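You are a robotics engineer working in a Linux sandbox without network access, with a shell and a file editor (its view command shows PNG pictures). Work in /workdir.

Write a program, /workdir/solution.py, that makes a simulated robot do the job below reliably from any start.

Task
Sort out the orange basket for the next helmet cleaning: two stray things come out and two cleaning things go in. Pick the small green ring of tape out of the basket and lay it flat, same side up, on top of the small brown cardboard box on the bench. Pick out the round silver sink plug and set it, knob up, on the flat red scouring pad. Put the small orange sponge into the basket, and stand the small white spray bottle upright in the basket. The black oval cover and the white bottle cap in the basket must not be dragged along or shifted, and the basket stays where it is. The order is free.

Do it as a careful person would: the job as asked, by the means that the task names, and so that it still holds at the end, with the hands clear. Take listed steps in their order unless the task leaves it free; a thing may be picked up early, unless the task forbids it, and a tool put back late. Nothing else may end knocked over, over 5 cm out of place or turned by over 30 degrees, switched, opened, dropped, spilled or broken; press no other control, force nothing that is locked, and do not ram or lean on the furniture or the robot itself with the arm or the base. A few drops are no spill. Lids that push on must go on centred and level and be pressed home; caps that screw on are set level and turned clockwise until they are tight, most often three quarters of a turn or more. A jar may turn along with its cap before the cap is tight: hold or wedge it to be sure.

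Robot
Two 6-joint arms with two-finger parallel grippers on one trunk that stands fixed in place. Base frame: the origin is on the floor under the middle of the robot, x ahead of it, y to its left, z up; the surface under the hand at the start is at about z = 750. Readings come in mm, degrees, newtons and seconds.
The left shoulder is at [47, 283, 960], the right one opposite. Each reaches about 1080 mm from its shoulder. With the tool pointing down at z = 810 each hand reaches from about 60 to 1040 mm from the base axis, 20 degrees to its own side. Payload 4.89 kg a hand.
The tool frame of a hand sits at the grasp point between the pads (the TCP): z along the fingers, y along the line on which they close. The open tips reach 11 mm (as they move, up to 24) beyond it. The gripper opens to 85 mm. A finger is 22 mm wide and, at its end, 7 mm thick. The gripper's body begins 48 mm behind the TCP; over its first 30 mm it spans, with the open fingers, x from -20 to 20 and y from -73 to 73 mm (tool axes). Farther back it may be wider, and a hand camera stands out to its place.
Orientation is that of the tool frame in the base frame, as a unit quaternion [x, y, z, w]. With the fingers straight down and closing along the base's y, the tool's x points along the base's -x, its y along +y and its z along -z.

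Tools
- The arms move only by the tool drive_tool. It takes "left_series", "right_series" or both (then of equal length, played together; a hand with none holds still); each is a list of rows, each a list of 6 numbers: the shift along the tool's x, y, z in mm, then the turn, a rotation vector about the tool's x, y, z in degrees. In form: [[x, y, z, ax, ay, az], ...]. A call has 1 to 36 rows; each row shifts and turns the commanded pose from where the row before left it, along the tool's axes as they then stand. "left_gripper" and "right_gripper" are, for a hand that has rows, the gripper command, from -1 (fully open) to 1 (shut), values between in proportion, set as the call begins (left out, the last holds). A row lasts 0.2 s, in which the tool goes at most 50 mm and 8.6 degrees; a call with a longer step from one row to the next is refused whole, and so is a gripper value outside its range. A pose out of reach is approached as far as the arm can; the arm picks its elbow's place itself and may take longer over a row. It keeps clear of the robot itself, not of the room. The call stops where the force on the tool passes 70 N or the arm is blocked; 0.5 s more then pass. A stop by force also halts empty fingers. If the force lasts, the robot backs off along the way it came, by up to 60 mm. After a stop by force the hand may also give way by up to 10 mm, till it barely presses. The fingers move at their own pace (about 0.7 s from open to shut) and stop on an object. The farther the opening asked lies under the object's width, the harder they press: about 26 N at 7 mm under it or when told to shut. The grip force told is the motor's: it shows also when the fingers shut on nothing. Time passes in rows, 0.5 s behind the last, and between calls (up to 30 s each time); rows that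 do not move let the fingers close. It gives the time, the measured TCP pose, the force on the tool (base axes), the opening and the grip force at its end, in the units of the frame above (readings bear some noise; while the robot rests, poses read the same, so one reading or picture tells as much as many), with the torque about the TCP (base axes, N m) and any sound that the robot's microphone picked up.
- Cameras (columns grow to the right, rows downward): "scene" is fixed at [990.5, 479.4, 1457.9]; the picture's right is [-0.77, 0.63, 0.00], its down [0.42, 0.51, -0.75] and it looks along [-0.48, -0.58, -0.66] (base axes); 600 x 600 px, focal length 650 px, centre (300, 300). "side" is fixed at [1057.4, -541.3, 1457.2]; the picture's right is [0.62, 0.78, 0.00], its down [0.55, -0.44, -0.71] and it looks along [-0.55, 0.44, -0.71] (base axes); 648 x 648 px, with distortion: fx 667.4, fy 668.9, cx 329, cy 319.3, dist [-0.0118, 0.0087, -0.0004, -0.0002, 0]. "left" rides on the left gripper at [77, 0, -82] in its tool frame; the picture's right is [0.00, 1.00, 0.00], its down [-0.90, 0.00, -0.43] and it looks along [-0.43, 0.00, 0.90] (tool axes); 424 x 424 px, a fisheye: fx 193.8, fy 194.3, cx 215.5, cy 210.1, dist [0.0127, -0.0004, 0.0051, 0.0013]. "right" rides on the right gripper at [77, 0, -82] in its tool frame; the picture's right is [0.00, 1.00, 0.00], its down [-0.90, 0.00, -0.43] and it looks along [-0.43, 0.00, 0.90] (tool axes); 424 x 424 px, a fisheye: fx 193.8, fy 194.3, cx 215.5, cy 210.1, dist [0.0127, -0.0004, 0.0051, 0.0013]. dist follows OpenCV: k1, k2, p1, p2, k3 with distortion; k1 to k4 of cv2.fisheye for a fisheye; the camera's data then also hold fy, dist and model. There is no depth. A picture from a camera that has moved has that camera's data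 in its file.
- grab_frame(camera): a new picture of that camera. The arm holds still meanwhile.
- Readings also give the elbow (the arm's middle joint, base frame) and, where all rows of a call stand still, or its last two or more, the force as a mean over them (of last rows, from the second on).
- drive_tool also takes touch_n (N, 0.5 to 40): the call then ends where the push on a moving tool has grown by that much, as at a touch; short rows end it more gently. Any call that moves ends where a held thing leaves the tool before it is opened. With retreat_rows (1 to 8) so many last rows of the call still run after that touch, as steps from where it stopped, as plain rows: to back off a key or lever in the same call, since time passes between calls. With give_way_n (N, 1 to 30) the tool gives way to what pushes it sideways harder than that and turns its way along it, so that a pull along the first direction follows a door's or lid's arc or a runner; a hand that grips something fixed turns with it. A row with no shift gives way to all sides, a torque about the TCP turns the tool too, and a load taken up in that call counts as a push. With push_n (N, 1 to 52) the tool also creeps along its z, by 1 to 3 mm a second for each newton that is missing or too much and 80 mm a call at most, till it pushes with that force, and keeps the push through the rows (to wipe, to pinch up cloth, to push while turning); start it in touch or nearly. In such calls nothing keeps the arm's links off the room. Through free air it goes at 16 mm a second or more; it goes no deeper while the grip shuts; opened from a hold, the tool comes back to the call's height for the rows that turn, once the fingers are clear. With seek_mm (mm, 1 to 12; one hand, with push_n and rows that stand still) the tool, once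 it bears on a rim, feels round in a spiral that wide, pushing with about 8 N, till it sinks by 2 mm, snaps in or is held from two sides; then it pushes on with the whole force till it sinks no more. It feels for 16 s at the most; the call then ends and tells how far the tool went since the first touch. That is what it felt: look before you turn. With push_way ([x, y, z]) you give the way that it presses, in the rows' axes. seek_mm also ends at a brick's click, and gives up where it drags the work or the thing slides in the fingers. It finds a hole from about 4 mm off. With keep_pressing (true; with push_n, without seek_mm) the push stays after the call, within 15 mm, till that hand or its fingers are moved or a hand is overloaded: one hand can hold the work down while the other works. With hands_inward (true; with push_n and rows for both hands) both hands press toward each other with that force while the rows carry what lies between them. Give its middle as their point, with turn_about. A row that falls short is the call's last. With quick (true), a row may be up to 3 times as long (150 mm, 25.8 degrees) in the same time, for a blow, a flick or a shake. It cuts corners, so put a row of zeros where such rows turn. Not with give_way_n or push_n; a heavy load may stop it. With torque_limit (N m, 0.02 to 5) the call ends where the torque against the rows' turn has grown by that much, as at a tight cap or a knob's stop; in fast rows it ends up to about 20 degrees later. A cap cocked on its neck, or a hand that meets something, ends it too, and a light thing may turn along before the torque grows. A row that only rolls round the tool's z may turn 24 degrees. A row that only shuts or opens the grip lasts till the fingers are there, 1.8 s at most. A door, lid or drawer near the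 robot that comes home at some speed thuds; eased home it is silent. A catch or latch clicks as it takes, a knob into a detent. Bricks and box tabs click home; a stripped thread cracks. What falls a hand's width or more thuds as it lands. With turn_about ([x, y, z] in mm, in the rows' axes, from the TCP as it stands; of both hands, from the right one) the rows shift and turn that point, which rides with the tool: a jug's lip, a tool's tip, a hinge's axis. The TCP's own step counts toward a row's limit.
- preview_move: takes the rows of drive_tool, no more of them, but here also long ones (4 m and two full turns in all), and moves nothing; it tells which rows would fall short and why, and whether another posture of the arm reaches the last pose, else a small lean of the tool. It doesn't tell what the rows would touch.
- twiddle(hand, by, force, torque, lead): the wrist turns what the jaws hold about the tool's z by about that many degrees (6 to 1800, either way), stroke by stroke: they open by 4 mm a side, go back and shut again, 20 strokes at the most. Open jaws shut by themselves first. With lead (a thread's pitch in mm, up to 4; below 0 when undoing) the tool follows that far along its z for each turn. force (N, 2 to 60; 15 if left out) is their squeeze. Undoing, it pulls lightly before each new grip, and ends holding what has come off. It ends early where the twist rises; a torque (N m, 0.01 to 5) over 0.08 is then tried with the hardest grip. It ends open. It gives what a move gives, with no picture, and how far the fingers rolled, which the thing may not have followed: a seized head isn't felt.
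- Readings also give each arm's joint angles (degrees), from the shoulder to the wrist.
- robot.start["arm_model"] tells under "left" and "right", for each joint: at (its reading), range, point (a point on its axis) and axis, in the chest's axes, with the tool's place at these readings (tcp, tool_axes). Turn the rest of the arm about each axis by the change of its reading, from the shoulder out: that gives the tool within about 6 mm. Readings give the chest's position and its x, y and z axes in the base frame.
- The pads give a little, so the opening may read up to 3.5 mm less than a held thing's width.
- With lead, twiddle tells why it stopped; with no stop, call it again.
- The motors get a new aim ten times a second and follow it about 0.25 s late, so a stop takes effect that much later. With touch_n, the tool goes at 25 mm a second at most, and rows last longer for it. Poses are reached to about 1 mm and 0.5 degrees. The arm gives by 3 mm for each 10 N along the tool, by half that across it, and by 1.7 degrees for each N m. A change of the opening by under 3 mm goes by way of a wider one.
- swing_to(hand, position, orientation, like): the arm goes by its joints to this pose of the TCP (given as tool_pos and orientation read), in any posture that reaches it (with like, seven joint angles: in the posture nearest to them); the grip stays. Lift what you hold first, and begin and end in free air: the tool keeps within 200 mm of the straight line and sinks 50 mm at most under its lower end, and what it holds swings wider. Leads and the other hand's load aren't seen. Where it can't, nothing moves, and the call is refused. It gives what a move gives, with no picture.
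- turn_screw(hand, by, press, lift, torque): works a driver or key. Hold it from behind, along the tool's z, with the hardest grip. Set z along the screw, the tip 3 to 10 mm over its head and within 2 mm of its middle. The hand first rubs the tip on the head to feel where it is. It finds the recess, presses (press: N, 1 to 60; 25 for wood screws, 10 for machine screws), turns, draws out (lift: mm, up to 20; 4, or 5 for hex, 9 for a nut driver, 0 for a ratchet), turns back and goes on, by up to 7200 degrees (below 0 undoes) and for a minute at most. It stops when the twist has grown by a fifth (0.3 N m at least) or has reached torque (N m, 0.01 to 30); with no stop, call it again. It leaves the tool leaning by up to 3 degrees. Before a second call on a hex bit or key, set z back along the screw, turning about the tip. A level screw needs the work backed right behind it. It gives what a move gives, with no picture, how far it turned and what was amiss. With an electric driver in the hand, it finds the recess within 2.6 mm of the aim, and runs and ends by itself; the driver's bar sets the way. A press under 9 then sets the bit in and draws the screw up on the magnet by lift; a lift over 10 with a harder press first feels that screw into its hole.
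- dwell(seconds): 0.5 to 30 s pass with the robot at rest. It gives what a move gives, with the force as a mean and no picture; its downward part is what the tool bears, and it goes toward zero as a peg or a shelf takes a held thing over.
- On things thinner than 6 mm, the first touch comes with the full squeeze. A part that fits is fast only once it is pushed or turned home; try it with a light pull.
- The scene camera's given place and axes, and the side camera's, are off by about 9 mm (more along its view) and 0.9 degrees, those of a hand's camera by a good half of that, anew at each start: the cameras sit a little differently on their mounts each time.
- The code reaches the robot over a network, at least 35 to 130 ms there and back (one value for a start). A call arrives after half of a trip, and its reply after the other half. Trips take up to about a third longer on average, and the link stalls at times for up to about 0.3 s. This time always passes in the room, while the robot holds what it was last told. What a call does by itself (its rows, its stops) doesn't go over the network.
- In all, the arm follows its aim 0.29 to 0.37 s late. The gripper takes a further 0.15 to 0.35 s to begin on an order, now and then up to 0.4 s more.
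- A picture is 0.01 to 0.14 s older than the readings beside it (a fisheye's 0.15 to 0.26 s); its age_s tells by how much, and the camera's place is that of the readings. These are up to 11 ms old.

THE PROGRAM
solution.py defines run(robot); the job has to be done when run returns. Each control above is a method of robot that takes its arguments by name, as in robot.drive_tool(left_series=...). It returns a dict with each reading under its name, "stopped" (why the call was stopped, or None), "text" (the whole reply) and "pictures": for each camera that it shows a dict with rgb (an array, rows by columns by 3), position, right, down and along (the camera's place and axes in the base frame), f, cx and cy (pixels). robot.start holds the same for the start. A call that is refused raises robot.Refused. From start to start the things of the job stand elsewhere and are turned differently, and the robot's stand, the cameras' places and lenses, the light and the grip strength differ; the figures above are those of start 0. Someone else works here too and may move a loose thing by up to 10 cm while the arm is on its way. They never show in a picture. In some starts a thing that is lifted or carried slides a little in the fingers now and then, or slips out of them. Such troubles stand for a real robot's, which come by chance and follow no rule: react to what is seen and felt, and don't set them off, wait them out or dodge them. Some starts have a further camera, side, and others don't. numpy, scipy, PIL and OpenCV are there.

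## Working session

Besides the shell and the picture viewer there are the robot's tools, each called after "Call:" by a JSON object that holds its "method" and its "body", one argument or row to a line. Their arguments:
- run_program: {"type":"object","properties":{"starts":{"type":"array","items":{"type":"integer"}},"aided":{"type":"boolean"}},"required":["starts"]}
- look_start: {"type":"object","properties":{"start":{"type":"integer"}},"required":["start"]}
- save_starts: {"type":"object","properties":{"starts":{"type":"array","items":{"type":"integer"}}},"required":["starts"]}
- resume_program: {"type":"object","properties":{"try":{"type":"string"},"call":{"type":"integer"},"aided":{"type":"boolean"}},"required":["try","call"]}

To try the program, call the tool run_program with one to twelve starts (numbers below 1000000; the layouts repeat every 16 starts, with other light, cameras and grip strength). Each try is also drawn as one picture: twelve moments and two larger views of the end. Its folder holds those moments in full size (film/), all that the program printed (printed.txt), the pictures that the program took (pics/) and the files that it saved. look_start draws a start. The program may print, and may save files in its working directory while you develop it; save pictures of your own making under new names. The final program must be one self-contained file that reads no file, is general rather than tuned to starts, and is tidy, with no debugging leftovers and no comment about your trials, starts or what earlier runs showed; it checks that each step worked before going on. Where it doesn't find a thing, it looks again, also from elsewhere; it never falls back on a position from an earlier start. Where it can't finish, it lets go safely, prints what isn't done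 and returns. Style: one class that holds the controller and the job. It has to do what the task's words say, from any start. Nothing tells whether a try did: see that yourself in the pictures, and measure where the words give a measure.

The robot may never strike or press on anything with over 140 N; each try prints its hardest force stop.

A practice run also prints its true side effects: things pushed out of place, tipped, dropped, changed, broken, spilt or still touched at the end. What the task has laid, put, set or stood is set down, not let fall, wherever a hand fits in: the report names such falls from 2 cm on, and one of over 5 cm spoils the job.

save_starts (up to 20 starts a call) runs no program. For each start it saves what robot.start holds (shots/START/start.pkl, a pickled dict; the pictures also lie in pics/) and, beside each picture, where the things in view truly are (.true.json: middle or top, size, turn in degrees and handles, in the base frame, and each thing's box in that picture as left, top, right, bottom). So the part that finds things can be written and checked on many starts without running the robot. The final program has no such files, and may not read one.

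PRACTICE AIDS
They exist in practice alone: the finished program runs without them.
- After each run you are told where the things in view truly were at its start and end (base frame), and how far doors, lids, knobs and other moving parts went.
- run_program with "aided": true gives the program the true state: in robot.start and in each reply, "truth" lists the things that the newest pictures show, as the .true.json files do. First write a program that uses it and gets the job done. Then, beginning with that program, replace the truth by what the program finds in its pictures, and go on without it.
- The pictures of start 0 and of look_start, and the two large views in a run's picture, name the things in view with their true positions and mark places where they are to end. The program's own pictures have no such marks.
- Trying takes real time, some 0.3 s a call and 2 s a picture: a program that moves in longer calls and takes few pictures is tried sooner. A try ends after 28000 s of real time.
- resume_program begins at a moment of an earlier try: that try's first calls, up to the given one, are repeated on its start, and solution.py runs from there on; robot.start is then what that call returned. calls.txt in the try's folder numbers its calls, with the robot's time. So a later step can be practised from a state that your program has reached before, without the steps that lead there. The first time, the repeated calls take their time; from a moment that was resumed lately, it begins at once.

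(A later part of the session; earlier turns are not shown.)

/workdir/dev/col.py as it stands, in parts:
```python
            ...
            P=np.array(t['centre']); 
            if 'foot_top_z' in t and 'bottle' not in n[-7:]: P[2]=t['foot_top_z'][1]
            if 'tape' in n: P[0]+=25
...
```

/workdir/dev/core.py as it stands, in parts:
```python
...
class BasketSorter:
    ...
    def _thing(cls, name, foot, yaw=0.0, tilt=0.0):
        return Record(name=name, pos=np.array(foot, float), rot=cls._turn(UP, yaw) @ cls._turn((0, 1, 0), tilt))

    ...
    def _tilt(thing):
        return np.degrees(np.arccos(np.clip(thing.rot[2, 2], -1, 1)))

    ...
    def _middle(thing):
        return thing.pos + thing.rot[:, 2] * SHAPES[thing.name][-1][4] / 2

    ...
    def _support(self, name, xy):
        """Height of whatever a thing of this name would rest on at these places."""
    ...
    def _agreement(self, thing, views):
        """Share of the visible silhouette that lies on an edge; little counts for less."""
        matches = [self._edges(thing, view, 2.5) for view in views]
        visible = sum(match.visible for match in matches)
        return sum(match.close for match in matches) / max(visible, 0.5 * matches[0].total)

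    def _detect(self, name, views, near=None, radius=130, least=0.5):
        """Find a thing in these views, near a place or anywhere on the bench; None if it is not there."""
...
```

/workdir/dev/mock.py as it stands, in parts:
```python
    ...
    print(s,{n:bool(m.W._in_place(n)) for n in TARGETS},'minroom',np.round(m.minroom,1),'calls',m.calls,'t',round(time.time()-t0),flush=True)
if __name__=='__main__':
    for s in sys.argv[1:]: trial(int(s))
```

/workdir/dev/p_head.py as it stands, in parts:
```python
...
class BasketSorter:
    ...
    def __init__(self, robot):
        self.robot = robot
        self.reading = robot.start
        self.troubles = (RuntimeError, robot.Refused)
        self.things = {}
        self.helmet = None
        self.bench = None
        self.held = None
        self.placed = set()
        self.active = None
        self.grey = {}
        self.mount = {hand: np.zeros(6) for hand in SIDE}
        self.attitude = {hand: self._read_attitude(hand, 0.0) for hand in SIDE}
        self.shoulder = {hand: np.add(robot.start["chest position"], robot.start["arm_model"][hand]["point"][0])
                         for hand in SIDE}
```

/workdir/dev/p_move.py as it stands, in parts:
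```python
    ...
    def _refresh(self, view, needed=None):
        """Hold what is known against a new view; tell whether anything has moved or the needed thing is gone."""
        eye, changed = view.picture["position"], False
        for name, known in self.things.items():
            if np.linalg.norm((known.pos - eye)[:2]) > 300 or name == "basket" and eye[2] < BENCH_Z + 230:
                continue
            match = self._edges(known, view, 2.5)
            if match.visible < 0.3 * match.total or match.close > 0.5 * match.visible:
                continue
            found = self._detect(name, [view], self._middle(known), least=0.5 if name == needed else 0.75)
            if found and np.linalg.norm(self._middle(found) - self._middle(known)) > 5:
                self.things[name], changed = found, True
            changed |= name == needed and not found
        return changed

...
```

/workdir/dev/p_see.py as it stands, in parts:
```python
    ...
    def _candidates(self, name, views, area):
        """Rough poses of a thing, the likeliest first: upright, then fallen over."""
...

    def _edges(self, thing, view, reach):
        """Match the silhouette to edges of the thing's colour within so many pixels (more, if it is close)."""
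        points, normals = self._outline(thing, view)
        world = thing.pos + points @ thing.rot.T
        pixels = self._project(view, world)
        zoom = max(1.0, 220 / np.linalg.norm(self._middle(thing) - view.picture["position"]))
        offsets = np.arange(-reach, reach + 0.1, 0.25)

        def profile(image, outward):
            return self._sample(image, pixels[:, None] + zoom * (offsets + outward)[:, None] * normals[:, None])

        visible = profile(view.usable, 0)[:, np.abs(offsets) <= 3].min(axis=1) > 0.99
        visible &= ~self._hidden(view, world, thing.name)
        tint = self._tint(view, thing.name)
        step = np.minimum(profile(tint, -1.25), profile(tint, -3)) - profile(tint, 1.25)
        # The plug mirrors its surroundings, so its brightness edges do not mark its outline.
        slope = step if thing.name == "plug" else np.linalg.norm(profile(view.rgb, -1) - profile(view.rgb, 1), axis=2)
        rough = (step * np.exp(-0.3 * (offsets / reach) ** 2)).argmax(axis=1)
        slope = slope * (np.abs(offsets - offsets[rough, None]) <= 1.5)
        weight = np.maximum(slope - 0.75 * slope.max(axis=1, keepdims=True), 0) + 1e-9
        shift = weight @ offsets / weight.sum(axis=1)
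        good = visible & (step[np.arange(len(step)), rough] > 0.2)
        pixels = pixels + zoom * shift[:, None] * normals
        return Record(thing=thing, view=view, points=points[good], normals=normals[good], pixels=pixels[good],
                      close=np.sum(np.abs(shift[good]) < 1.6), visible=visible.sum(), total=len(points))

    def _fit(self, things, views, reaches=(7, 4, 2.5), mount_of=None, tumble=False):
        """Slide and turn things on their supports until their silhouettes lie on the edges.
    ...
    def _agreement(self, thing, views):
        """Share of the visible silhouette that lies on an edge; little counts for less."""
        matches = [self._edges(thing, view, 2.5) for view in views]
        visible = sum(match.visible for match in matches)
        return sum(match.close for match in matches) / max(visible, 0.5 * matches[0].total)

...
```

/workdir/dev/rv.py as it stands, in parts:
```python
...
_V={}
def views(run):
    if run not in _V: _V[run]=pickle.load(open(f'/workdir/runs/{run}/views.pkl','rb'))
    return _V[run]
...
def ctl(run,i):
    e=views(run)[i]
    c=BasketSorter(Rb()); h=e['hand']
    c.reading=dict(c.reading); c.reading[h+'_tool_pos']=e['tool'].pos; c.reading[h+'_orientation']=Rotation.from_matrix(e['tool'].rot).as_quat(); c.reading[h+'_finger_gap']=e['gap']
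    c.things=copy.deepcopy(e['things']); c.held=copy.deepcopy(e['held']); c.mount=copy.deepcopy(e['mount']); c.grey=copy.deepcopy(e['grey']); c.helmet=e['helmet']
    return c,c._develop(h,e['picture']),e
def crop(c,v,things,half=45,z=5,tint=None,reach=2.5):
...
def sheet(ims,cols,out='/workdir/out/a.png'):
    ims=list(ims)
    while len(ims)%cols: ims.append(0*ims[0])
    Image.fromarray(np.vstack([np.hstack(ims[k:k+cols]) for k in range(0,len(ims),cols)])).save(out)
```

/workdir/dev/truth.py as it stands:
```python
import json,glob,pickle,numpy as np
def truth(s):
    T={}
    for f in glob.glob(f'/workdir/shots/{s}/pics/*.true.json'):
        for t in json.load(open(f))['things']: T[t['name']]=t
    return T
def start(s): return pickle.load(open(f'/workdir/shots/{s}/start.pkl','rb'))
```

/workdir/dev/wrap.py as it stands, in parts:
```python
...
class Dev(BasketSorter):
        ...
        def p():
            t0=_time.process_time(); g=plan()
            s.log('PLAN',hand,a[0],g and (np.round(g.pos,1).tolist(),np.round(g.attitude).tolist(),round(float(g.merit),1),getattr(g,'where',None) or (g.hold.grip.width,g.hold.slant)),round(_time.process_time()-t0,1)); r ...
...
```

```bash
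cd /workdir; awk '$1>=24 && $1<=36' runs/007_start4/dev.txt | grep -v drive | cut -c1-150; echo; awk '$1>=20 && $1<=42' runs/007_start9/dev.txt | grep -v drive| cut -c1-150; echo;  awk '$1>=68 && $1<=104' runs/007_start11/dev.txt | grep -v drive| cut -c1-150; echo; awk '$1>=112 && $1<=134' runs/007_start13/dev.txt | cut -c1-170
```

```text
24 71.8 look 9 right [ 514.   43. 1029.]
24 71.8 detect tape ([513.4, 43.7, 754.0], -5, 'tilt', 0, 'err', [0.4, -0.3]) 1.0
24 71.8 PLAN right tape ([513.4, 43.7, 774.9], [-55.0, 0.0], 12.3, (62, 0)) 0.1
27 79.2 look 10 right [ 469.  108. 1012.]
29 82.9 look 11 right [469. 108. 946.]
31 86.1 look 12 right [470. 105. 893.]
31 86.1 detect cover ([502.4, -30.3, 754.0], 8, 'tilt', 0, 'err', [-7.6, -6.3]) 0.76
31 86.1 CHANGED tape
34 93.4 look 13 right [ 513.   45. 1029.]
34 93.4 detect tape ([513.6, 43.7, 754.0], -6, 'tilt', 0, 'err', [0.6, -0.3]) 1.0
34 93.4 detect cover ([509.9, -24.1, 754.0], -8, 'tilt', 0, 'err', [-0.1, -0.1]) 0.94
34 93.4 CHANGED None
34 93.4 PLAN right tape ([513.6, 43.7, 774.9], [-56.0, 0.0], 12.3, (62, 0)) 0.1

20 58.5 look 7 right [ 531. -139. 1120.]
22 64.7 look 8 right [ 529. -140. 1120.]
22 64.7 detect tape ([530.8, -108.1, 754.0], 8, 'tilt', 0, 'err', [3.8, 1.9]) 1.0
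22 64.7 detect cap ([549.2, -161.8, 754.0], -12, 'tilt', 0, 'err', [2.2, 3.2]) 1.0
22 64.7 detect plug ([542.3, -221.0, 754.0], 0, 'tilt', 0, 'err', [-3.7, 3.0]) 0.93
22 64.7 detect cover ([521.6, -41.7, 754.0], -1, 'tilt', 0, 'err', [-0.4, 0.3]) 0.99
22 64.7 mount right [-0.2  0.8 -3.7 -0.2  0.6  0.3]
22 64.7 detect box ([754.5, -207.3, 750.0], 155, 'tilt', 0, 'err', [1.5, -0.3]) 0.9
22 64.7 detect pad ([559.9, -428.0, 750.0], 167, 'tilt', 0, 'err', [-2.1, 1.0]) 1.0
22 64.7 detect sponge ([520.6, 250.0, 750.0], 170, 'tilt', 0, 'err', [0.6, 0.0]) 0.66
22 64.7 detect bottle ([561.5, 150.8, 750.0], -32, 'tilt', 0, 'err', [2.5, 1.8]) 1.0
22 64.7 TRANSFER ('tape', 6)
24 75.4 look 9 right [ 528. -110. 1030.]
24 75.4 detect tape ([527.2, -110.0, 754.0], 7, 'tilt', 0, 'err', [0.2, -0.0]) 1.0
24 75.4 detect box ([749.2, -208.7, 750.0], 155, 'tilt', 0, 'err', [-3.8, -1.7]) 0.89
24 75.4 CHANGED None
24 75.4 PLAN right tape ([527.2, -110.0, 774.9], [127.0, 0.0], 12.5, (62, 0)) 0.1
27 84.1 look 10 right [ 573. -171. 1012.]
29 87.9 look 11 right [ 574. -172.  946.]
31 91.2 look 12 right [ 575. -170.  892.]
31 91.2 detect cover None None
33 94.5 look 13 right [ 574. -172.  857.]
33 94.5 detect cap None None
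35 99.7 PLAN right box ([749.7, -208.9, 811.3], [155.0, 0.0], 10.9, 'box') 0.0
38 105.8 look 14 right [ 822. -241.  971.]
38 105.8 detect box ([752.4, -206.0, 750.0], 155, 'tilt', 0, 'err', [-0.6, 1.0]) 1.0
40 108.8 look 15 right [ 818. -242.  928.]
40 108.8 detect box ([758.8, -222.8, 750.0], 65, 'tilt', 0, 'err', [5.8, -15.8]) 0.54
40 108.8 CHANGED box

70 166.1 look 24 right [ 445. -373. 1030.]
70 166.1 detect plug None None
70 166.1 detect plug None None
73 169.6 look 25 right [ 375. -313. 1121.]
73 169.6 detect plug ([675.4, -137.5, 754.0], -98, 'tilt', 0, 'err', [230.4, 233.5]) 0.7
75 173.7 look 26 right [ 676. -136. 1029.]
75 173.7 detect plug None None
77 178.2 look 27 right [ 473. -463. 1117.]
77 178.2 detect plug ([441.9, -371.3, 759.0], 0, 'tilt', 0, 'err', [-3.1, -0.3]) 0.59
79 180.8 look 28 right [ 441. -371. 1033.]
79 180.8 detect plug None None
82 185.0 look 29 right [ 600. -318. 1209.]
82 185.0 detect plug ([446.9, -366.1, 759.0], 0, 'tilt', 0, 'err', [1.9, 4.9]) 0.59
85 189.4 look 30 right [ 446. -368. 1030.]
85 189.4 detect plug None None
85 189.4 detect plug None None
87 193.5 look 31 right [ 451. -118. 1208.]
87 193.5 detect plug ([443.4, -366.6, 759.0], 0, 'tilt', 0, 'err', [-1.6, 4.4]) 0.62
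89 197.4 look 32 right [ 444. -367. 1029.]
89 197.4 detect plug ([446.0, -368.0, 759.0], 0, 'tilt', 0, 'err', [1.0, 3.0]) 0.51
89 197.4 DONE ('plug', 6) True
89 197.4 TRANSFER ('sponge', 6)
92 205.2 look 33 left [ 521.  252. 1030.]
92 205.2 detect sponge ([520.3, 250.7, 750.0], 169, 'tilt', 0, 'err', [0.3, 0.7]) 1.0
92 205.2 PLAN left sponge ([520.3, 250.7, 775.6], [-11.0, 0.0], 14.2, (35, 0)) 0.1
95 209.5 look 34 left [ 444.  265. 1013.]
97 213.1 look 35 left [444. 266. 948.]
99 216.3 look 36 left [445. 264. 893.]
101 219.1 look 37 left [446. 266. 857.]
101 219.1 detect bottle None None
103 224.7 PLAN left basket ([596.9, -125.3, 780.4], [-12.0, 0.0], 16.7, 'basket') 0.1

112 252.7   drive r 6 {'right_gripper': 1.0} [737.8, 10.4, 831.7] gap 36.8 39.0 F [-0.4, -0.1, 0.3] 
113 255.2   drive r 6 {} [737.5, 10.5, 856.5] gap 36.8 38.7 F [0.1, 0.3, -1.6] 
113 257.1 PLAN right basket ([607.6, -204.0, 835.7], [-28.0, -32.0], 15.2, 'basket') 0.0
114 257.1   drive r 6 {} [737.6, 9.9, 944.3] gap 36.8 39.1 F [0.6, 0.6, -1.6] 
115 259.1   drive r 14 {} [607.7, -203.6, 981.2] gap 36.8 39.1 F [-0.1, 0.7, -2.0] 
116 262.5 look 40 right [ 512. -153. 1010.]
116 262.5 detect plug ([541.7, -418.1, 759.0], -1, 'tilt', 0, 'err', [2.7, -5.1]) 0.85
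116 262.5 CHANGED basket
117 262.5   drive r 3 {} [608.1, -203.6, 1001.3] gap 36.8 38.7 F [-0.5, -0.2, -1.5] 
118 264.1   drive r 12 {} [617.5, -169.3, 1039.0] gap 36.8 38.8 F [-0.8, 0.0, -1.2] 
119 267.1 TRUTH slid bottle [ 1.6 -0.2 -0.4] tilt 32
119 267.1 look 41 right [ 543. -184. 1121.]
119 267.1 detect basket ([541.5, -183.9, 750.0], 2, 'tilt', 0, 'err', [-0.5, 0.1]) 0.99
119 267.1 PLAN right basket ([610.4, -186.0, 835.7], [2.0, -32.0], 15.2, 'basket') 0.0
120 267.1   drive r 8 {} [610.7, -186.4, 1025.6] gap 36.8 38.2 F [0.0, -0.6, -0.3] 
121 269.7 look 42 right [ 503. -192. 1054.]
122 269.7   drive r 11 {'touch_n': 5} [610.4, -186.3, 925.5] gap 36.8 39.1 F [0.3, 0.0, -0.9] 
123 274.6 look 43 right [ 502. -191.  954.]
124 274.6   drive r 7 {'touch_n': 5} [610.0, -185.3, 870.7] gap 36.8 38.7 F [0.0, 0.1, -1.1] 
125 277.8 look 44 right [ 502. -190.  900.]
126 277.8   drive r 32 {'touch_n': 3} [611.1, -185.3, 835.6] gap 36.8 38.8 F [0.0, 0.1, 1.2] stopped in row 21 (right hand): the force on the tool changed by as mu
127 282.7   drive r 6 {'right_gripper': -0.38} [611.1, -185.3, 835.6] gap 58.7 0.0 F [-0.5, -0.7, 0.6] 
128 285.2   drive r 7 {} [610.5, -185.3, 866.3] gap 58.7 0.0 F [0.9, 0.8, 0.7] 
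129 287.2   drive r 9 {} [610.6, -186.0, 1002.5] gap 58.7 0.1 F [-0.2, 0.2, 0.9] 
130 289.8   drive r 8 {} [693.1, -172.1, 1068.0] gap 58.7 0.1 F [0.5, -0.9, -0.2] 
131 292.0 look 45 right [ 617. -186. 1150.]
131 292.0 detect bottle ([618.7, -184.7, 754.0], 13, 'tilt', 0, 'err', [0.7, 0.3]) 1.0
132 292.0   drive r 6 {} [583.9, -167.5, 1067.0] gap 58.7 0.0 F [0.3, 0.2, 0.0] 
133 294.1 look 46 right [ 509. -184. 1149.]
133 294.1 detect bottle ([618.5, -184.3, 754.0], 31, 'tilt', 0, 'err', [0.5, 0.7]) 1.0
133 294.1 DONE ('bottle', 6) True
133 294.1 TRANSFER ('bottle', 3)
134 294.1   drive r 6 {} [694.1, -170.8, 1069.2] gap 58.7 0.0 F [-0.8, 0.6, 0.2] 
```

```bash
cd /workdir/dev; cat > ev.py <<'EOF'
"""offline detection check on logged views: ev.py NAME [glob]"""
import sys,glob,os
from rv import *
from multiprocessing import Pool
MID={'tape':9.5,'plug':13.5,'sponge':12,'bottle':66}
def one(a):
    run,name=a; out=[]
    for i,e in enumerate(views(run)):
        if i<9 or not e['truth']: continue
        if run<'007':
            if e['held']: continue
            e.setdefault('helmet',None)
        if e['held'] and e['held'].name==name: continue
        eye=e['picture']['position']; h=eye[2]-750
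        if h<250: continue
        c,v,e=ctl(run,i); t=e['truth'].get(name)
        d=np.linalg.norm(np.subtract(t['centre'][:2],eye[:2])) if t else 999
        c.things.pop(name,None)
        if d<60 and abs(v.axes[2,2]+0.9)<0.03:
            f=c._detect(name,[v],np.array(t['centre']),160); kind='over'
        elif d<200:
            f=c._detect(name,[v],np.array(t['centre']),130); kind='side'
        elif d>330 and i%2:
            f=c._detect(name,[v],eye,160); kind='absent'
        else: continue
        err=(f.pos+f.rot[:,2]*MID.get(name,0))[:2]-t['centre'][:2] if f and t else None
        where='' if not t else {754:'basket',759:'pad',790:'box',750:'bench'}.get(round(t['foot_top_z'][0]),'other')
        out.append((kind,where,run,i,None if f is None else round(c._agreement(f,[v]),2),err,f and np.round(f.pos)))
    _=sys.modules['rv']._V.pop(run)
    return out
if __name__=='__main__':
    runs=sorted(os.path.basename(os.path.dirname(p)) for g in (sys.argv[2:] or ['00[67]*']) for p in glob.glob(f'/workdir/runs/{g}/views.pkl'))
    for name in sys.argv[1].split(','):
        with Pool(2) as p: R=sum(p.map(one,[(r,name) for r in runs],1),[])
        print('==',name)
        for key in sorted({r[:2] for r in R if r[0]!='absent'}):
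            S=[r for r in R if r[:2]==key]; ok=[r for r in S if r[5] is not None and np.linalg.norm(r[5])<8]
            print(key,len(S),'ok',len(ok),'none',[(r[2][2:].replace('_start','.'),r[3]) for r in S if r[4] is None][:5],sum(r[4] is None for r in S),'wrong',[(r[2][2:].replace('_start','.'),r[3],r[4]) for r in S if r[4] is not None and not any(r is o for o in ok)][:6],
              ('agree min/med %.2f %.2f err rms/max %.1f %.1f'%(min(r[4] for r in ok),np.median([r[4] for r in ok]),np.sqrt(np.mean([r[5]@r[5] for r in ok])),max(np.linalg.norm(r[5]) for r in ok)) if ok else ''))
        S=[r for r in R if r[0]=='absent']; fp=[(r[2][2:].replace('_start','.'),r[3],r[4]) for r in S if r[4] is not None]; print('absent',len(S),'false',len(fp),fp[:8])
EOF
export OMP_NUM_THREADS=1 OPENBLAS_NUM_THREADS=1; time python3 ev.py plug 2>&1 | sed 's/np.float64//g'
```

```text
== plug
('over', 'basket') 19 ok 19 none [] 0 wrong [] agree min/med 0.80 0.92 err rms/max 2.0 5.7
('over', 'bench') 1 ok 1 none [] 0 wrong [] agree min/med 0.93 0.93 err rms/max 0.7 0.7
('over', 'pad') 39 ok 21 none [('6.4', 24), ('6.4', 26), ('6.4', 28), ('7.11', 24), ('7.11', 28)] 6 wrong [('7.6', 29, (0.8)), ('7.6', 34, (0.82)), ('7.6', 37, (0.78)), ('7.6', 40, (0.78)), ('7.6', 43, (0.8)), ('7.6', 73, (0.8))] agree min/med 0.51 0.53 err rms/max 2.4 3.5
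('side', 'basket') 42 ok 42 none [] 0 wrong [] agree min/med 0.78 0.94 err rms/max 2.3 5.4
('side', 'bench') 2 ok 2 none [] 0 wrong [] agree min/med 0.70 0.76 err rms/max 1.4 1.6
('side', 'pad') 26 ok 26 none [] 0 wrong [] agree min/med 0.56 0.72 err rms/max 2.4 5.3
absent 84 false 0 []
real	0m26.839s
user	0m43.354s
sys	0m1.456s
```

```bash
cd /workdir/dev; cat build.sh; export OMP_NUM_THREADS=1 OPENBLAS_NUM_THREADS=1
for v in "0.8, 0.1" "0.7, 0.15" "0.65, 0.25"; do sed -i -E "s/tint = \(ramp\(saturation, [0-9.]+, [0-9.]+\) \* \(0.6/tint = (ramp(saturation, $v) * (0.6/" p_see.py; ./build.sh; echo "#### $v"; python3 ev.py plug 2>&1 | sed 's/np.float64//g'; done
```

```text
#!/bin/sh
cd /workdir/dev; cat p_head.py p_geom.py p_see.py p_move.py p_job.py > core.py
if [ "$1" = final ]; then cp core.py ../solution.py; else cat core.py wrap.py $1 > ../solution.py; fi
python3 -m py_compile ../solution.py; rm -rf ../__pycache__
#### 0.8, 0.1
== plug
('over', 'basket') 19 ok 17 none [('7.10', 17), ('7.9', 10)] 2 wrong [] agree min/med 0.69 0.87 err rms/max 0.8 1.5
('over', 'bench') 1 ok 1 none [] 0 wrong [] agree min/med 0.93 0.93 err rms/max 0.7 0.7
('over', 'pad') 39 ok 39 none [] 0 wrong [] agree min/med 0.89 1.00 err rms/max 0.9 2.0
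('side', 'basket') 42 ok 42 none [] 0 wrong [] agree min/med 0.60 0.85 err rms/max 1.4 3.0
('side', 'bench') 2 ok 2 none [] 0 wrong [] agree min/med 0.70 0.76 err rms/max 1.4 1.6
('side', 'pad') 26 ok 26 none [] 0 wrong [] agree min/med 1.00 1.00 err rms/max 1.5 2.3
absent 84 false 0 []
#### 0.7, 0.15
== plug
('over', 'basket') 19 ok 17 none [('7.10', 17), ('7.9', 10)] 2 wrong [] agree min/med 0.75 0.87 err rms/max 1.1 2.6
('over', 'bench') 1 ok 1 none [] 0 wrong [] agree min/med 0.93 0.93 err rms/max 0.7 0.7
('over', 'pad') 39 ok 39 none [] 0 wrong [] agree min/med 0.76 0.99 err rms/max 1.1 2.3
('side', 'basket') 42 ok 42 none [] 0 wrong [] agree min/med 0.56 0.88 err rms/max 1.8 3.6
('side', 'bench') 2 ok 2 none [] 0 wrong [] agree min/med 0.70 0.77 err rms/max 1.4 1.5
('side', 'pad') 26 ok 26 none [] 0 wrong [] agree min/med 1.00 1.00 err rms/max 1.4 2.4
absent 84 false 0 []
#### 0.65, 0.25
== plug
('over', 'basket') 19 ok 17 none [('6.5', 17), ('7.10', 17)] 2 wrong [] agree min/med 0.53 0.87 err rms/max 2.3 5.5
('over', 'bench') 1 ok 1 none [] 0 wrong [] agree min/med 0.93 0.93 err rms/max 0.7 0.7
('over', 'pad') 39 ok 39 none [] 0 wrong [] agree min/med 0.56 0.67 err rms/max 1.6 2.8
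('side', 'basket') 42 ok 42 none [] 0 wrong [] agree min/med 0.63 0.86 err rms/max 2.5 4.7
('side', 'bench') 2 ok 2 none [] 0 wrong [] agree min/med 0.70 0.76 err rms/max 1.4 1.6
('side', 'pad') 26 ok 26 none [] 0 wrong [] agree min/med 0.70 0.92 err rms/max 1.7 3.5
absent 84 false 1 [('7.4', 47, (0.52))]
```

```bash
cd /workdir/dev; sed -i -E "s/tint = \(ramp\(saturation, [0-9.]+, [0-9.]+\) \* \(0.6/tint = (ramp(saturation, 0.8, 0.1) * (0.6/" p_see.py; ./build.sh; cat > t4.py <<'EOF'
from rv import *
ims=[]
for run,i in (('007_start10',17),('007_start9',10),('006_start5',17)):
    c,v,e=ctl(run,i) if run>'007' else (views(run)[i].setdefault('helmet',None) or ctl(run,i)); t=e['truth']['plug']
    c.things.pop('plug',None)
    p=c._thing('plug',[*t['centre'][:2],c._support('plug',np.array(t['centre'][:2]))]); c._fit([p],[v]); print(p.pos,c._agreement(p,[v]))
    print([np.round(k.pos) for k in c._candidates('plug',[v],[(a-160,a+160) for a in p.pos[:2]])])
    ims+=[crop(c,v,[p],45,4),crop(c,v,[p],45,4,'plug')]
sheet(ims[::2]+ims[1::2],3)
EOF
python3 t4.py
```

```text
[724.69175863 -61.43008986 754.        ] 0.3764705882352941
[array([726., -63., 754.]), array([621.,   6., 754.]), array([696., -48., 754.]), array([663., -18., 754.])]
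[ 543.14549572 -220.32718574  754.        ] 0.4367816091954023
[array([ 542., -222.,  754.]), array([ 701., -270.,  750.]), array([ 512., -219.,  754.]), array([ 545., -192.,  754.])]
[642.69857175  12.11291009 754.        ] 0.6823529411764706
[array([641.,  14., 754.]), array([617.,  32., 754.]), array([557., 107., 754.]), array([578.,  59., 754.])]
```

View /workdir/out/a.png

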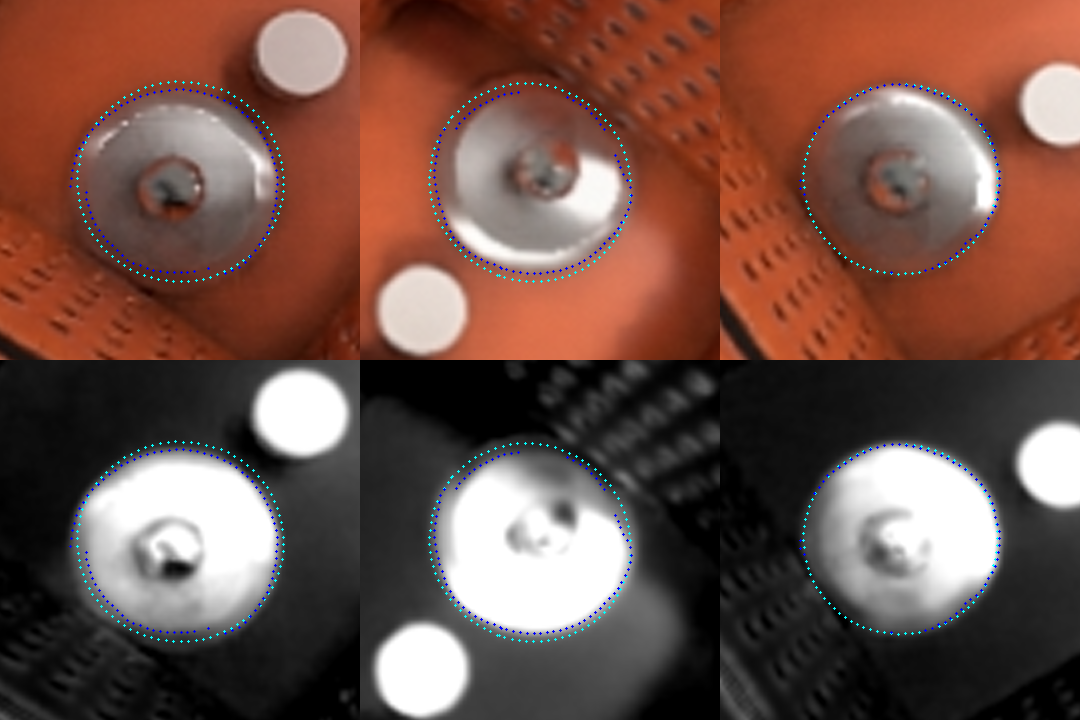

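```bash
cd /workdir/dev; export OMP_NUM_THREADS=1 OPENBLAS_NUM_THREADS=1; python3 - <<'EOF'
s=open('p_see.py').read()
s=s.replace('''        zoom = max(1.0, 220 / np.linalg.norm(self._middle(thing) - view.picture["position"]))
''','''        # The plug mirrors its surroundings: its outline is soft, and its brightness edges lie elsewhere.
        mirror = thing.name == "plug"
        zoom = max(1.0, (400 if mirror else 220) / np.linalg.norm(self._middle(thing) - view.picture["position"]))
''')
s=s.replace('''        # The plug mirrors its surroundings, so its brightness edges do not mark its outline.
        slope = step if thing.name == "plug" else np''','''        slope = step if mirror else np''')
open('p_see.py','w').write(s)
EOF
./build.sh; python3 ev.py plug 2>&1 | sed 's/np.float64//g'; sed -i 's/ramp(saturation, 0.8, 0.1)/ramp(saturation, 0.75, 0.15)/' p_see.py; ./build.sh;  python3 ev.py plug,tape,sponge,bottle,box,pad 2>&1 | sed 's/np.float64//g'
```

```text
== plug
('over', 'basket') 19 ok 19 none [] 0 wrong [] agree min/med 0.82 0.90 err rms/max 2.0 5.2
('over', 'bench') 1 ok 1 none [] 0 wrong [] agree min/med 1.00 1.00 err rms/max 0.7 0.7
('over', 'pad') 39 ok 39 none [] 0 wrong [] agree min/med 1.00 1.00 err rms/max 0.9 2.1
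('side', 'basket') 42 ok 42 none [] 0 wrong [] agree min/med 0.78 0.98 err rms/max 1.9 3.8
('side', 'bench') 2 ok 2 none [] 0 wrong [] agree min/med 1.00 1.00 err rms/max 1.1 1.1
('side', 'pad') 26 ok 26 none [] 0 wrong [] agree min/med 1.00 1.00 err rms/max 1.4 2.3
absent 84 false 1 [('6.8', 21, (0.57))]
== plug
('over', 'basket') 19 ok 19 none [] 0 wrong [] agree min/med 0.84 0.91 err rms/max 2.2 5.3
('over', 'bench') 1 ok 1 none [] 0 wrong [] agree min/med 1.00 1.00 err rms/max 0.7 0.7
('over', 'pad') 39 ok 39 none [] 0 wrong [] agree min/med 1.00 1.00 err rms/max 1.2 2.4
('side', 'basket') 42 ok 42 none [] 0 wrong [] agree min/med 0.83 0.97 err rms/max 2.1 4.3
('side', 'bench') 2 ok 2 none [] 0 wrong [] agree min/med 1.00 1.00 err rms/max 1.1 1.1
('side', 'pad') 26 ok 26 none [] 0 wrong [] agree min/med 1.00 1.00 err rms/max 1.4 2.5
absent 84 false 1 [('6.8', 21, (0.57))]
== tape
('over', 'basket') 20 ok 20 none [] 0 wrong [] agree min/med 1.00 1.00 err rms/max 0.7 1.3
('over', 'box') 35 ok 35 none [] 0 wrong [] agree min/med 0.97 0.99 err rms/max 0.6 1.1
('side', 'basket') 20 ok 20 none [] 0 wrong [] agree min/med 0.81 0.84 err rms/max 0.9 1.5
('side', 'box') 24 ok 24 none [] 0 wrong [] agree min/med 0.96 0.98 err rms/max 1.8 3.4
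absent 86 false 0 []
multiprocessing.pool.RemoteTraceback: 
"""
Traceback (most recent call last):
  File "/workdir/dev/ev.py", line 27, in one
    where='' if not t else {754:'basket',759:'pad',790:'box',750:'bench'}.get(round(t['foot_top_z'][0]),'other')
                                                                                    ~^^^^^^^^^^^^^^
KeyError: 'foot_top_z'
"""

The above exception was the direct cause of the following exception:

Traceback (most recent call last):
  File "/workdir/dev/ev.py", line 34, in <module>
    with Pool(2) as p: R=sum(p.map(one,[(r,name) for r in runs],1),[])
                             ~~~~~^^^^^^^^^^^^^^^^^^^^^^^^^^^^^^^^
KeyError: 'foot_top_z'
```

```bash
cd /workdir/dev; export OMP_NUM_THREADS=1 OPENBLAS_NUM_THREADS=1; python3 - <<'EOF'
s=open('p_see.py').read()
s=s.replace('''        # The plug mirrors its surroundings: its outline is soft, and its brightness edges lie elsewhere.
        mirror = thing.name == "plug"
        zoom = max(1.0, (400 if mirror else 220) / np.linalg.norm(self._middle(thing) - view.picture["position"]))
''','''        zoom = max(1.0, 220 / np.linalg.norm(self._middle(thing) - view.picture["position"]))
''')
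s=s.replace('''    def _edges(self, thing, view, reach):
        """Match the silhouette to edges of the thing's colour within so many pixels (more, if it is close)."""
''','''    def _edges(self, thing, view, reach=None):
        """Match the silhouette to edges of the thing's colour within so many pixels (more, if it is close)."""
        # The plug mirrors its surroundings: its outline is soft, and its brightness edges lie elsewhere.
        mirror = thing.name == "plug"
        reach = reach or (4 if mirror else 2.5)
''')
s=s.replace("np.abs(shift[good]) < 1.6","np.abs(shift[good]) < 0.64 * reach").replace("self._edges(thing, view, 2.5)","self._edges(thing, view)").replace("ramp(saturation, 0.75, 0.15)","ramp(saturation, 0.8, 0.1)")
open('p_see.py','w').write(s)
s=open('p_move.py').read().replace("self._edges(known, view, 2.5)","self._edges(known, view)"); open('p_move.py','w').write(s)
s=open('ev.py').read().replace("t['foot_top_z'][0]","t.get('foot_top_z',[t['centre'][2]-t['size'][2]/2])[0]"); open('ev.py','w').write(s)
EOF
./build.sh;  python3 ev.py plug,sponge,bottle,box,pad,cap,cover 2>&1 | sed 's/np.float64//g' | cut -c1-260
```

```text
== plug
('over', 'basket') 19 ok 19 none [] 0 wrong [] agree min/med 0.69 0.86 err rms/max 1.6 4.8
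('over', 'bench') 1 ok 1 none [] 0 wrong [] agree min/med 1.00 1.00 err rms/max 0.7 0.7
('over', 'pad') 39 ok 39 none [] 0 wrong [] agree min/med 1.00 1.00 err rms/max 0.9 2.0
('side', 'basket') 42 ok 42 none [] 0 wrong [] agree min/med 0.66 0.91 err rms/max 1.6 4.2
('side', 'bench') 2 ok 2 none [] 0 wrong [] agree min/med 1.00 1.00 err rms/max 1.4 1.6
('side', 'pad') 26 ok 26 none [] 0 wrong [] agree min/med 1.00 1.00 err rms/max 1.5 2.3
absent 84 false 3 [('6.6', 21, (0.57)), ('6.6', 29, (0.6)), ('7.6', 59, (0.55))]
multiprocessing.pool.RemoteTraceback: 
"""
Traceback (most recent call last):
  File "/workdir/dev/ev.py", line 27, in one
    where='' if not t else {754:'basket',759:'pad',790:'box',750:'bench'}.get(round(t.get('foot_top_z',[t['centre'][2]-t['size'][2]/2])[0]),'other')
                                                                                                                       ~^^^^^^^^
KeyError: 'size'
"""

The above exception was the direct cause of the following exception:

Traceback (most recent call last):
  File "/workdir/dev/ev.py", line 34, in <module>
    with Pool(2) as p: R=sum(p.map(one,[(r,name) for r in runs],1),[])
                             ~~~~~^^^^^^^^^^^^^^^^^^^^^^^^^^^^^^^^
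KeyError: 'size'
```

```bash
cd /workdir/dev; export OMP_NUM_THREADS=1 OPENBLAS_NUM_THREADS=1; python3 - <<'EOF'
s=open('ev.py').read().replace("t['centre'][2]-t['size'][2]/2","t['centre'][2]-MID.get(name,0)")
s=s.replace("        S=[r for r in R if r[0]=='absent']","        print('big',[(r[0],r[2][2:].replace('_start','.'),r[3],np.round(r[5],1).tolist()) for r in R if r[0]=='over' and r[5] is not None and np.linalg.norm(r[5])>2.5][:6])\n        S=[r for r in R if r[0]=='absent']")
open('ev.py','w').write(s)
EOF
python3 ev.py plug,sponge,bottle,box,pad,cap,cover 2>&1 | sed 's/np.float64//g' | cut -c1-260
```

```text
== plug
('over', 'basket') 19 ok 19 none [] 0 wrong [] agree min/med 0.69 0.86 err rms/max 1.6 4.8
('over', 'bench') 1 ok 1 none [] 0 wrong [] agree min/med 1.00 1.00 err rms/max 0.7 0.7
('over', 'pad') 39 ok 39 none [] 0 wrong [] agree min/med 1.00 1.00 err rms/max 0.9 2.0
('side', 'basket') 42 ok 42 none [] 0 wrong [] agree min/med 0.66 0.91 err rms/max 1.6 4.2
('side', 'bench') 2 ok 2 none [] 0 wrong [] agree min/med 1.00 1.00 err rms/max 1.4 1.6
('side', 'pad') 26 ok 26 none [] 0 wrong [] agree min/med 1.00 1.00 err rms/max 1.5 2.3
big [('over', '7.10', 17, [-3.3, 1.6]), ('over', '7.9', 10, [-2.9, 3.8])]
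absent 84 false 3 [('6.6', 21, (0.57)), ('6.6', 29, (0.6)), ('7.6', 59, (0.55))]
== sponge
('over', 'basket') 41 ok 41 none [] 0 wrong [] agree min/med 0.85 1.00 err rms/max 1.2 2.0
('over', 'bench') 16 ok 16 none [] 0 wrong [] agree min/med 1.00 1.00 err rms/max 0.9 1.6
('side', 'basket') 66 ok 60 none [('7.11', 47), ('7.11', 48), ('7.2', 40), ('7.2', 41)] 4 wrong [('6.6', 59, (0.64)), ('6.6', 63, (0.59))] agree min/med 0.53 0.79 err rms/max 3.1 7.0
('side', 'bench') 29 ok 17 none [('6.2', 9), ('6.2', 10), ('6.2', 12), ('6.2', 13), ('6.2', 18)] 12 wrong [] agree min/med 0.86 1.00 err rms/max 1.2 3.3
big []
absent 44 false 0 []
== bottle
('over', 'basket') 23 ok 23 none [] 0 wrong [] agree min/med 1.00 1.00 err rms/max 0.9 1.6
('over', 'bench') 51 ok 51 none [] 0 wrong [] agree min/med 0.83 0.98 err rms/max 1.2 1.8
('side', 'basket') 26 ok 25 none [] 0 wrong [('7.6', 72, (0.61))] agree min/med 0.69 0.94 err rms/max 1.8 3.3
('side', 'bench') 66 ok 64 none [('7.6', 49)] 1 wrong [('6.2', 25, (0.76))] agree min/med 0.68 1.00 err rms/max 1.7 2.9
big []
absent 44 false 32 [('6.1', 15, (0.53)), ('6.1', 21, (0.55)), ('6.2', 17, (0.51)), ('6.2', 23, (1.0)), ('6.3', 19, (0.52)), ('6.3', 25, (1.0)), ('6.4', 19, (0.6)), ('6.7', 17, (0.62))]
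== box
('over', 'bench') 36 ok 36 none [] 0 wrong [] agree min/med 0.93 0.95 err rms/max 0.4 0.8
('side', 'bench') 25 ok 8 none [('6.3', 25), ('6.6', 20), ('6.7', 23), ('7.10', 24), ('7.10', 48)] 8 wrong [('7.6', 29, (0.69)), ('7.6', 34, (0.7)), ('7.6', 37, (0.69)), ('7.6', 40, (0.71)), ('7.6', 43, (0.7)), ('7.6', 73, (0.51))] agree min/med 0.82 0.89 err 
big []
absent 95 false 0 []
== pad
('over', 'bench') 40 ok 40 none [] 0 wrong [] agree min/med 0.89 1.00 err rms/max 0.5 1.2
('side', 'bench') 37 ok 37 none [] 0 wrong [] agree min/med 0.72 1.00 err rms/max 2.2 3.7
big []
absent 103 false 0 []
== cap
('over', 'basket') 83 ok 83 none [] 0 wrong [] agree min/med 0.78 1.00 err rms/max 0.9 2.3
('side', 'basket') 121 ok 100 none [('6.4', 29), ('7.11', 47), ('7.11', 48), ('7.13', 36), ('7.2', 37)] 10 wrong [('6.2', 38, (0.52)), ('6.6', 33, (1.0)), ('6.6', 37, (0.92)), ('6.6', 40, (0.93)), ('6.6', 52, (0.76)), ('6.6', 59, (0.64))] agree min/med 0.62 0.
big []
absent 20 false 7 [('6.4', 19, (0.52)), ('6.4', 27, (0.53)), ('7.10', 49, (0.72)), ('7.11', 27, (0.63)), ('7.11', 43, (0.52)), ('7.6', 33, (0.6)), ('7.9', 29, (0.52))]
== cover
('over', 'basket') 12 ok 12 none [] 0 wrong [] agree min/med 0.84 0.94 err rms/max 1.2 2.4
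('side', 'basket') 144 ok 129 none [('6.1', 37), ('6.6', 15), ('7.12', 25), ('7.12', 41), ('7.12', 49)] 13 wrong [('7.10', 17, (0.61)), ('7.6', 22, (0.58))] agree min/med 0.57 0.94 err rms/max 1.7 7.5
big []
absent 25 false 2 [('6.4', 25, (0.54)), ('7.11', 27, (0.51))]
```

```bash
cd /workdir/dev; export OMP_NUM_THREADS=1 OPENBLAS_NUM_THREADS=1; python3 - <<'EOF'
s=open('p_see.py').read()
s=s.replace("def _edges(self, thing, view, reach=None):","def _edges(self, thing, view, reach=2.5):").replace("reach = reach or (4 if mirror else 2.5)","reach = max(reach, 4) if mirror else reach")
s=s.replace("        pixels = pixels + zoom * shift[:, None] * normals\n","        pixels = pixels + zoom * shift[:, None] * normals\n        normals *= 0.3 if mirror else 1\n")
open('p_see.py','w').write(s)
EOF
./build.sh; python3 ev.py plug 2>&1 | sed 's/np.float64//g' | cut -c1-260
cat > t4.py <<'EOF'
from rv import *
ims=[]
for run,i in (('006_start2',23),('006_start3',25),('006_start2',25),('006_start7',17)):
    views(run)[i].setdefault('helmet',None)
    c,v,e=ctl(run,i); c.things.pop('bottle',None)
    p=c._detect('bottle',[v],v.picture['position'] if i!=25 or run[-1]=='3' else np.array(e['truth']['bottle']['centre']),160); print(p and (p.pos,c._tilt(p)),e['truth'].get('bottle',{}).get('centre'))
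    if p: ims+=[crop(c,v,[p],90,2)]
sheet(ims,4)
EOF
python3 t4.py
```

```text
== plug
('over', 'basket') 19 ok 19 none [] 0 wrong [] agree min/med 0.69 0.92 err rms/max 2.2 5.0
('over', 'bench') 1 ok 1 none [] 0 wrong [] agree min/med 1.00 1.00 err rms/max 0.7 0.7
('over', 'pad') 39 ok 39 none [] 0 wrong [] agree min/med 1.00 1.00 err rms/max 0.7 1.7
('side', 'basket') 42 ok 42 none [] 0 wrong [] agree min/med 0.66 0.95 err rms/max 1.8 3.3
('side', 'bench') 2 ok 2 none [] 0 wrong [] agree min/med 1.00 1.00 err rms/max 0.4 0.6
('side', 'pad') 26 ok 26 none [] 0 wrong [] agree min/med 1.00 1.00 err rms/max 1.5 2.3
big [('over', '7.10', 17, [-3.2, 1.4]), ('over', '7.13', 17, [-2.9, 2.1]), ('over', '7.9', 10, [-3.3, 3.8]), ('over', '7.9', 20, [-2.3, 2.6])]
absent 84 false 7 [('6.1', 41, (0.58)), ('6.6', 21, (0.57)), ('6.6', 29, (0.51)), ('6.6', 47, (0.57)), ('6.6', 69, (0.56)), ('6.7', 17, (0.52)), ('7.6', 59, (0.58))]
(array([ 463.81058372, -412.32980351,  783.7885257 ]), np.float64(4.532661746279809)) [585.0, 263.0, 816.0]
(array([ 577.9159231 , -186.16151171,  783.55295167]), np.float64(4.940025744862736)) [444.0, 301.0, 816.0]
(array([668.73718036, 287.06883313, 765.15431282]), np.float64(55.000000000000014)) [585.0, 263.0, 816.0]
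(array([ 715.89777896, -243.600151  ,  790.        ]), np.float64(0.0)) [647.0, 254.0, 816.0]
```

View /workdir/out/a.png

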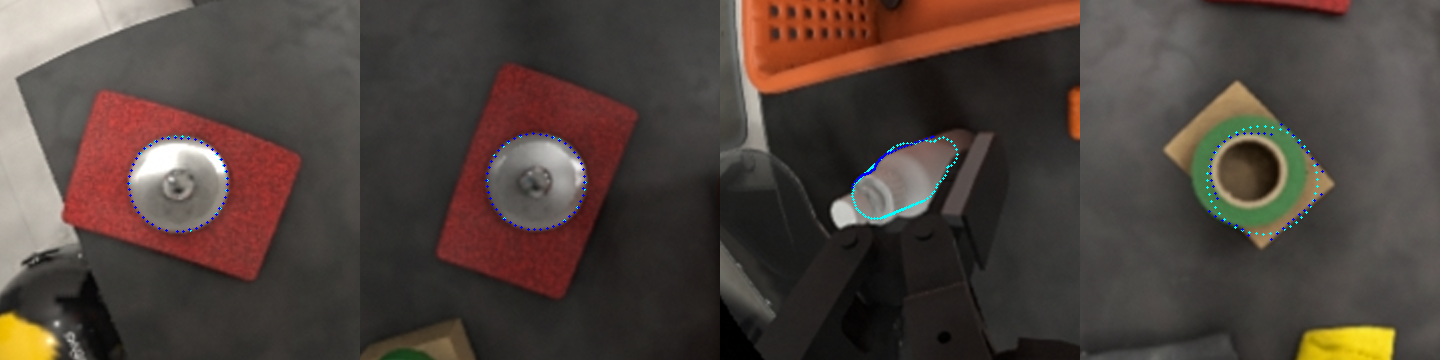

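```bash
cd /workdir/dev; export OMP_NUM_THREADS=1 OPENBLAS_NUM_THREADS=1; python3 - <<'EOF'
s=open('p_see.py').read()
s=s.replace("reach = max(reach, 4) if mirror else reach","reach = reach or (4 if mirror else 2.5)").replace("def _edges(self, thing, view, reach=2.5):","def _edges(self, thing, view, reach=None):")
s=s.replace("        normals *= 0.3 if mirror else 1\n","")
open('p_see.py','w').write(s)
EOF
for v in "0.8, 0.3" "0.9, 0.35" "0.85, 0.2"; do sed -i -E "s/tint = \(ramp\(saturation, [0-9.]+, [0-9.]+\) \* \(0.6/tint = (ramp(saturation, $v) * (0.6/" p_see.py; ./build.sh; echo "#### $v"; python3 ev.py plug 2>&1 | sed 's/np.float64//g' | grep -v bench | cut -c1-200; done
```

```text
#### 0.8, 0.3
== plug
('over', 'basket') 19 ok 19 none [] 0 wrong [] agree min/med 0.77 0.92 err rms/max 1.9 5.3
('over', 'pad') 39 ok 39 none [] 0 wrong [] agree min/med 0.80 1.00 err rms/max 1.8 3.0
('side', 'basket') 42 ok 42 none [] 0 wrong [] agree min/med 0.79 0.99 err rms/max 1.9 3.8
('side', 'pad') 26 ok 26 none [] 0 wrong [] agree min/med 0.97 1.00 err rms/max 1.8 4.0
big [('over', '7.10', 17, [-3.4, 1.9]), ('over', '7.11', 30, [-0.1, 2.9]), ('over', '7.11', 55, [0.5, 2.7]), ('over', '7.4', 28, [-0.1, 3.0]), ('over', '7.4', 51, [-0.2, 2.9]), ('over', '7.9', 10, [-3
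absent 84 false 4 [('6.6', 21, (0.57)), ('6.6', 29, (0.55)), ('6.6', 31, (0.52)), ('7.6', 59, (0.55))]
#### 0.9, 0.35
== plug
('over', 'basket') 19 ok 19 none [] 0 wrong [] agree min/med 0.81 0.93 err rms/max 1.8 5.4
('over', 'pad') 39 ok 39 none [] 0 wrong [] agree min/med 0.71 0.95 err rms/max 1.9 3.1
('side', 'basket') 42 ok 42 none [] 0 wrong [] agree min/med 0.84 0.99 err rms/max 1.9 4.0
('side', 'pad') 26 ok 26 none [] 0 wrong [] agree min/med 0.83 0.97 err rms/max 2.0 4.5
big [('over', '7.11', 24, [-2.4, 0.9]), ('over', '7.11', 30, [0.2, 3.1]), ('over', '7.11', 55, [0.6, 2.9]), ('over', '7.4', 28, [-0.2, 3.1]), ('over', '7.4', 51, [-0.1, 3.0]), ('over', '7.9', 10, [-3.
absent 84 false 6 [('6.2', 25, (0.52)), ('6.6', 21, (0.57)), ('6.6', 29, (0.55)), ('6.6', 33, (0.51)), ('6.7', 17, (0.56)), ('7.6', 59, (0.55))]
#### 0.85, 0.2
== plug
('over', 'basket') 19 ok 19 none [] 0 wrong [] agree min/med 0.73 0.86 err rms/max 1.6 4.9
('over', 'pad') 39 ok 39 none [] 0 wrong [] agree min/med 1.00 1.00 err rms/max 1.3 2.5
('side', 'basket') 42 ok 42 none [] 0 wrong [] agree min/med 0.72 0.96 err rms/max 1.8 4.6
('side', 'pad') 26 ok 26 none [] 0 wrong [] agree min/med 1.00 1.00 err rms/max 1.4 3.0
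big [('over', '7.13', 17, [-2.0, 2.6]), ('over', '7.4', 28, [-0.1, 2.5]), ('over', '7.9', 10, [-3.1, 3.8])]
absent 84 false 3 [('6.6', 21, (0.57)), ('6.6', 29, (0.55)), ('7.6', 59, (0.55))]
```

```bash
cd /workdir; for r in 006_start2 006_start4 006_start6 007_start6; do echo "== $r"; grep -B3 -A1 "held thing left" runs/$r/dev.txt | cut -c1-175; grep -A8 "held thing left" runs/$r/dev.txt | grep TRUTH | head -2; done; grep -c . runs/007_start6/calls.txt; sed -n 155,160p runs/007_start6/calls.txt | cut -c1-200
```

```text
== 006_start2
128 301.4   drive l 10 {'touch_n': 5} [584.8, 264.7, 881.2] gap 49.0 0.1 F [-0.3, -0.3, 0.8] 
129 304.4   drive l 6 {'left_gripper': 1.0} [584.8, 264.7, 881.2] gap 24.5 33.2 F [0.1, 0.8, 0.1] 
130 306.9   drive l 6 {} [585.4, 263.7, 905.6] gap 24.5 32.7 F [0.2, 0.4, -0.7] 
131 308.9   drive l 8 {} [585.1, 264.5, 1032.9] gap 0.0 26.3 F [0.6, -0.5, 0.1] stopped in row 8 (left hand): the held thing left the tool; the commanded pose is now the measu
132 311.6   drive l 6 {'left_gripper': -1.0} [585.1, 264.5, 1032.8] gap 85.2 0.0 F [-0.3, 0.1, -0.1] 
135 317.6 TRUTH moved bottle [585.0, 263.0, 816.0] -> [585.0, 265.0, 816.0] tilt 0
== 006_start4
54 141.7   drive r 6 {} [512.4, 153.6, 814.9] gap 20.9 38.6 F [-0.4, 0.5, 0.6] 
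55 143.6   drive r 8 {} [512.1, 153.7, 940.8] gap 20.9 38.7 F [0.2, 0.0, -0.9] 
55 145.9 PLAN plug {'pos': [564.5, -409.7, 795.5], 'attitude': [-13.3, -18.0], 'room': 40.0, 'merit': 23.1} 0.0
56 145.9   drive r 27 {} [561.4, -383.7, 942.8] gap 0.3 30.4 F [-0.1, 1.2, 0.2] stopped in row 25 (right hand): the held thing left the tool; the commanded pose is now the mea
57 151.4   drive r 3 {} [561.5, -383.4, 979.9] gap 0.3 30.3 F [0.2, 0.2, -0.3] 
60 157.2 TRUTH moved plug [511.0, 159.0, 767.0] -> [548.0, -320.0, 763.0] tilt 0
== 006_start6
106 263.8   drive l 10 {'touch_n': 5} [703.4, 91.9, 882.1] gap 48.3 0.1 F [1.0, 0.1, -0.4] 
107 266.5   drive l 6 {'left_gripper': 1.0} [703.4, 91.9, 882.3] gap 24.5 25.2 F [0.1, 0.8, 0.0] 
108 269.1   drive l 6 {} [703.2, 92.0, 907.2] gap 24.5 24.8 F [0.0, -0.1, -1.3] 
109 271.1   drive l 8 {} [704.1, 92.7, 1031.2] gap 0.1 20.3 F [-0.1, -1.0, -0.9] stopped in row 8 (left hand): the held thing left the tool; the commanded pose is now the meas
110 273.4   drive l 6 {'left_gripper': -1.0} [704.0, 92.6, 1031.2] gap 84.8 0.1 F [-0.5, 0.7, 0.0] 
113 279.4 TRUTH moved bottle [704.0, 93.0, 816.0] -> [628.0, 67.0, 768.0] tilt 90
== 007_start6
155 336.3   drive r 6 {'right_gripper': 1.0} [699.0, 94.8, 832.2] gap 36.6 24.4 F [0.0, 0.2, 0.0] 
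156 339.0   drive r 6 {} [698.2, 95.6, 856.9] gap 36.6 23.7 F [0.4, 0.8, -1.6] 
156 341.0 PLAN right basket ([620.5, -78.2, 836.2], [22.0, -32.0], 16.1, 'basket') 0.0
157 341.0   drive r 7 {} [699.2, 96.2, 971.3] gap 0.1 20.2 F [-0.1, -0.2, -0.1] stopped in row 7 (right hand): the held thing left the tool; the comma
157 343.4 TROUBLE RuntimeError('the bottle slipped out of the fingers')
160 349.1 TRUTH moved bottle [704.0, 93.0, 816.0] -> [703.0, 110.0, 816.0] tilt 0
253
155 339.0 s drive_tool
156 341.0 s drive_tool
157 343.4 s drive_tool
158 345.1 s drive_tool
159 349.1 s drive_tool
160 349.2 s grab_frame
```

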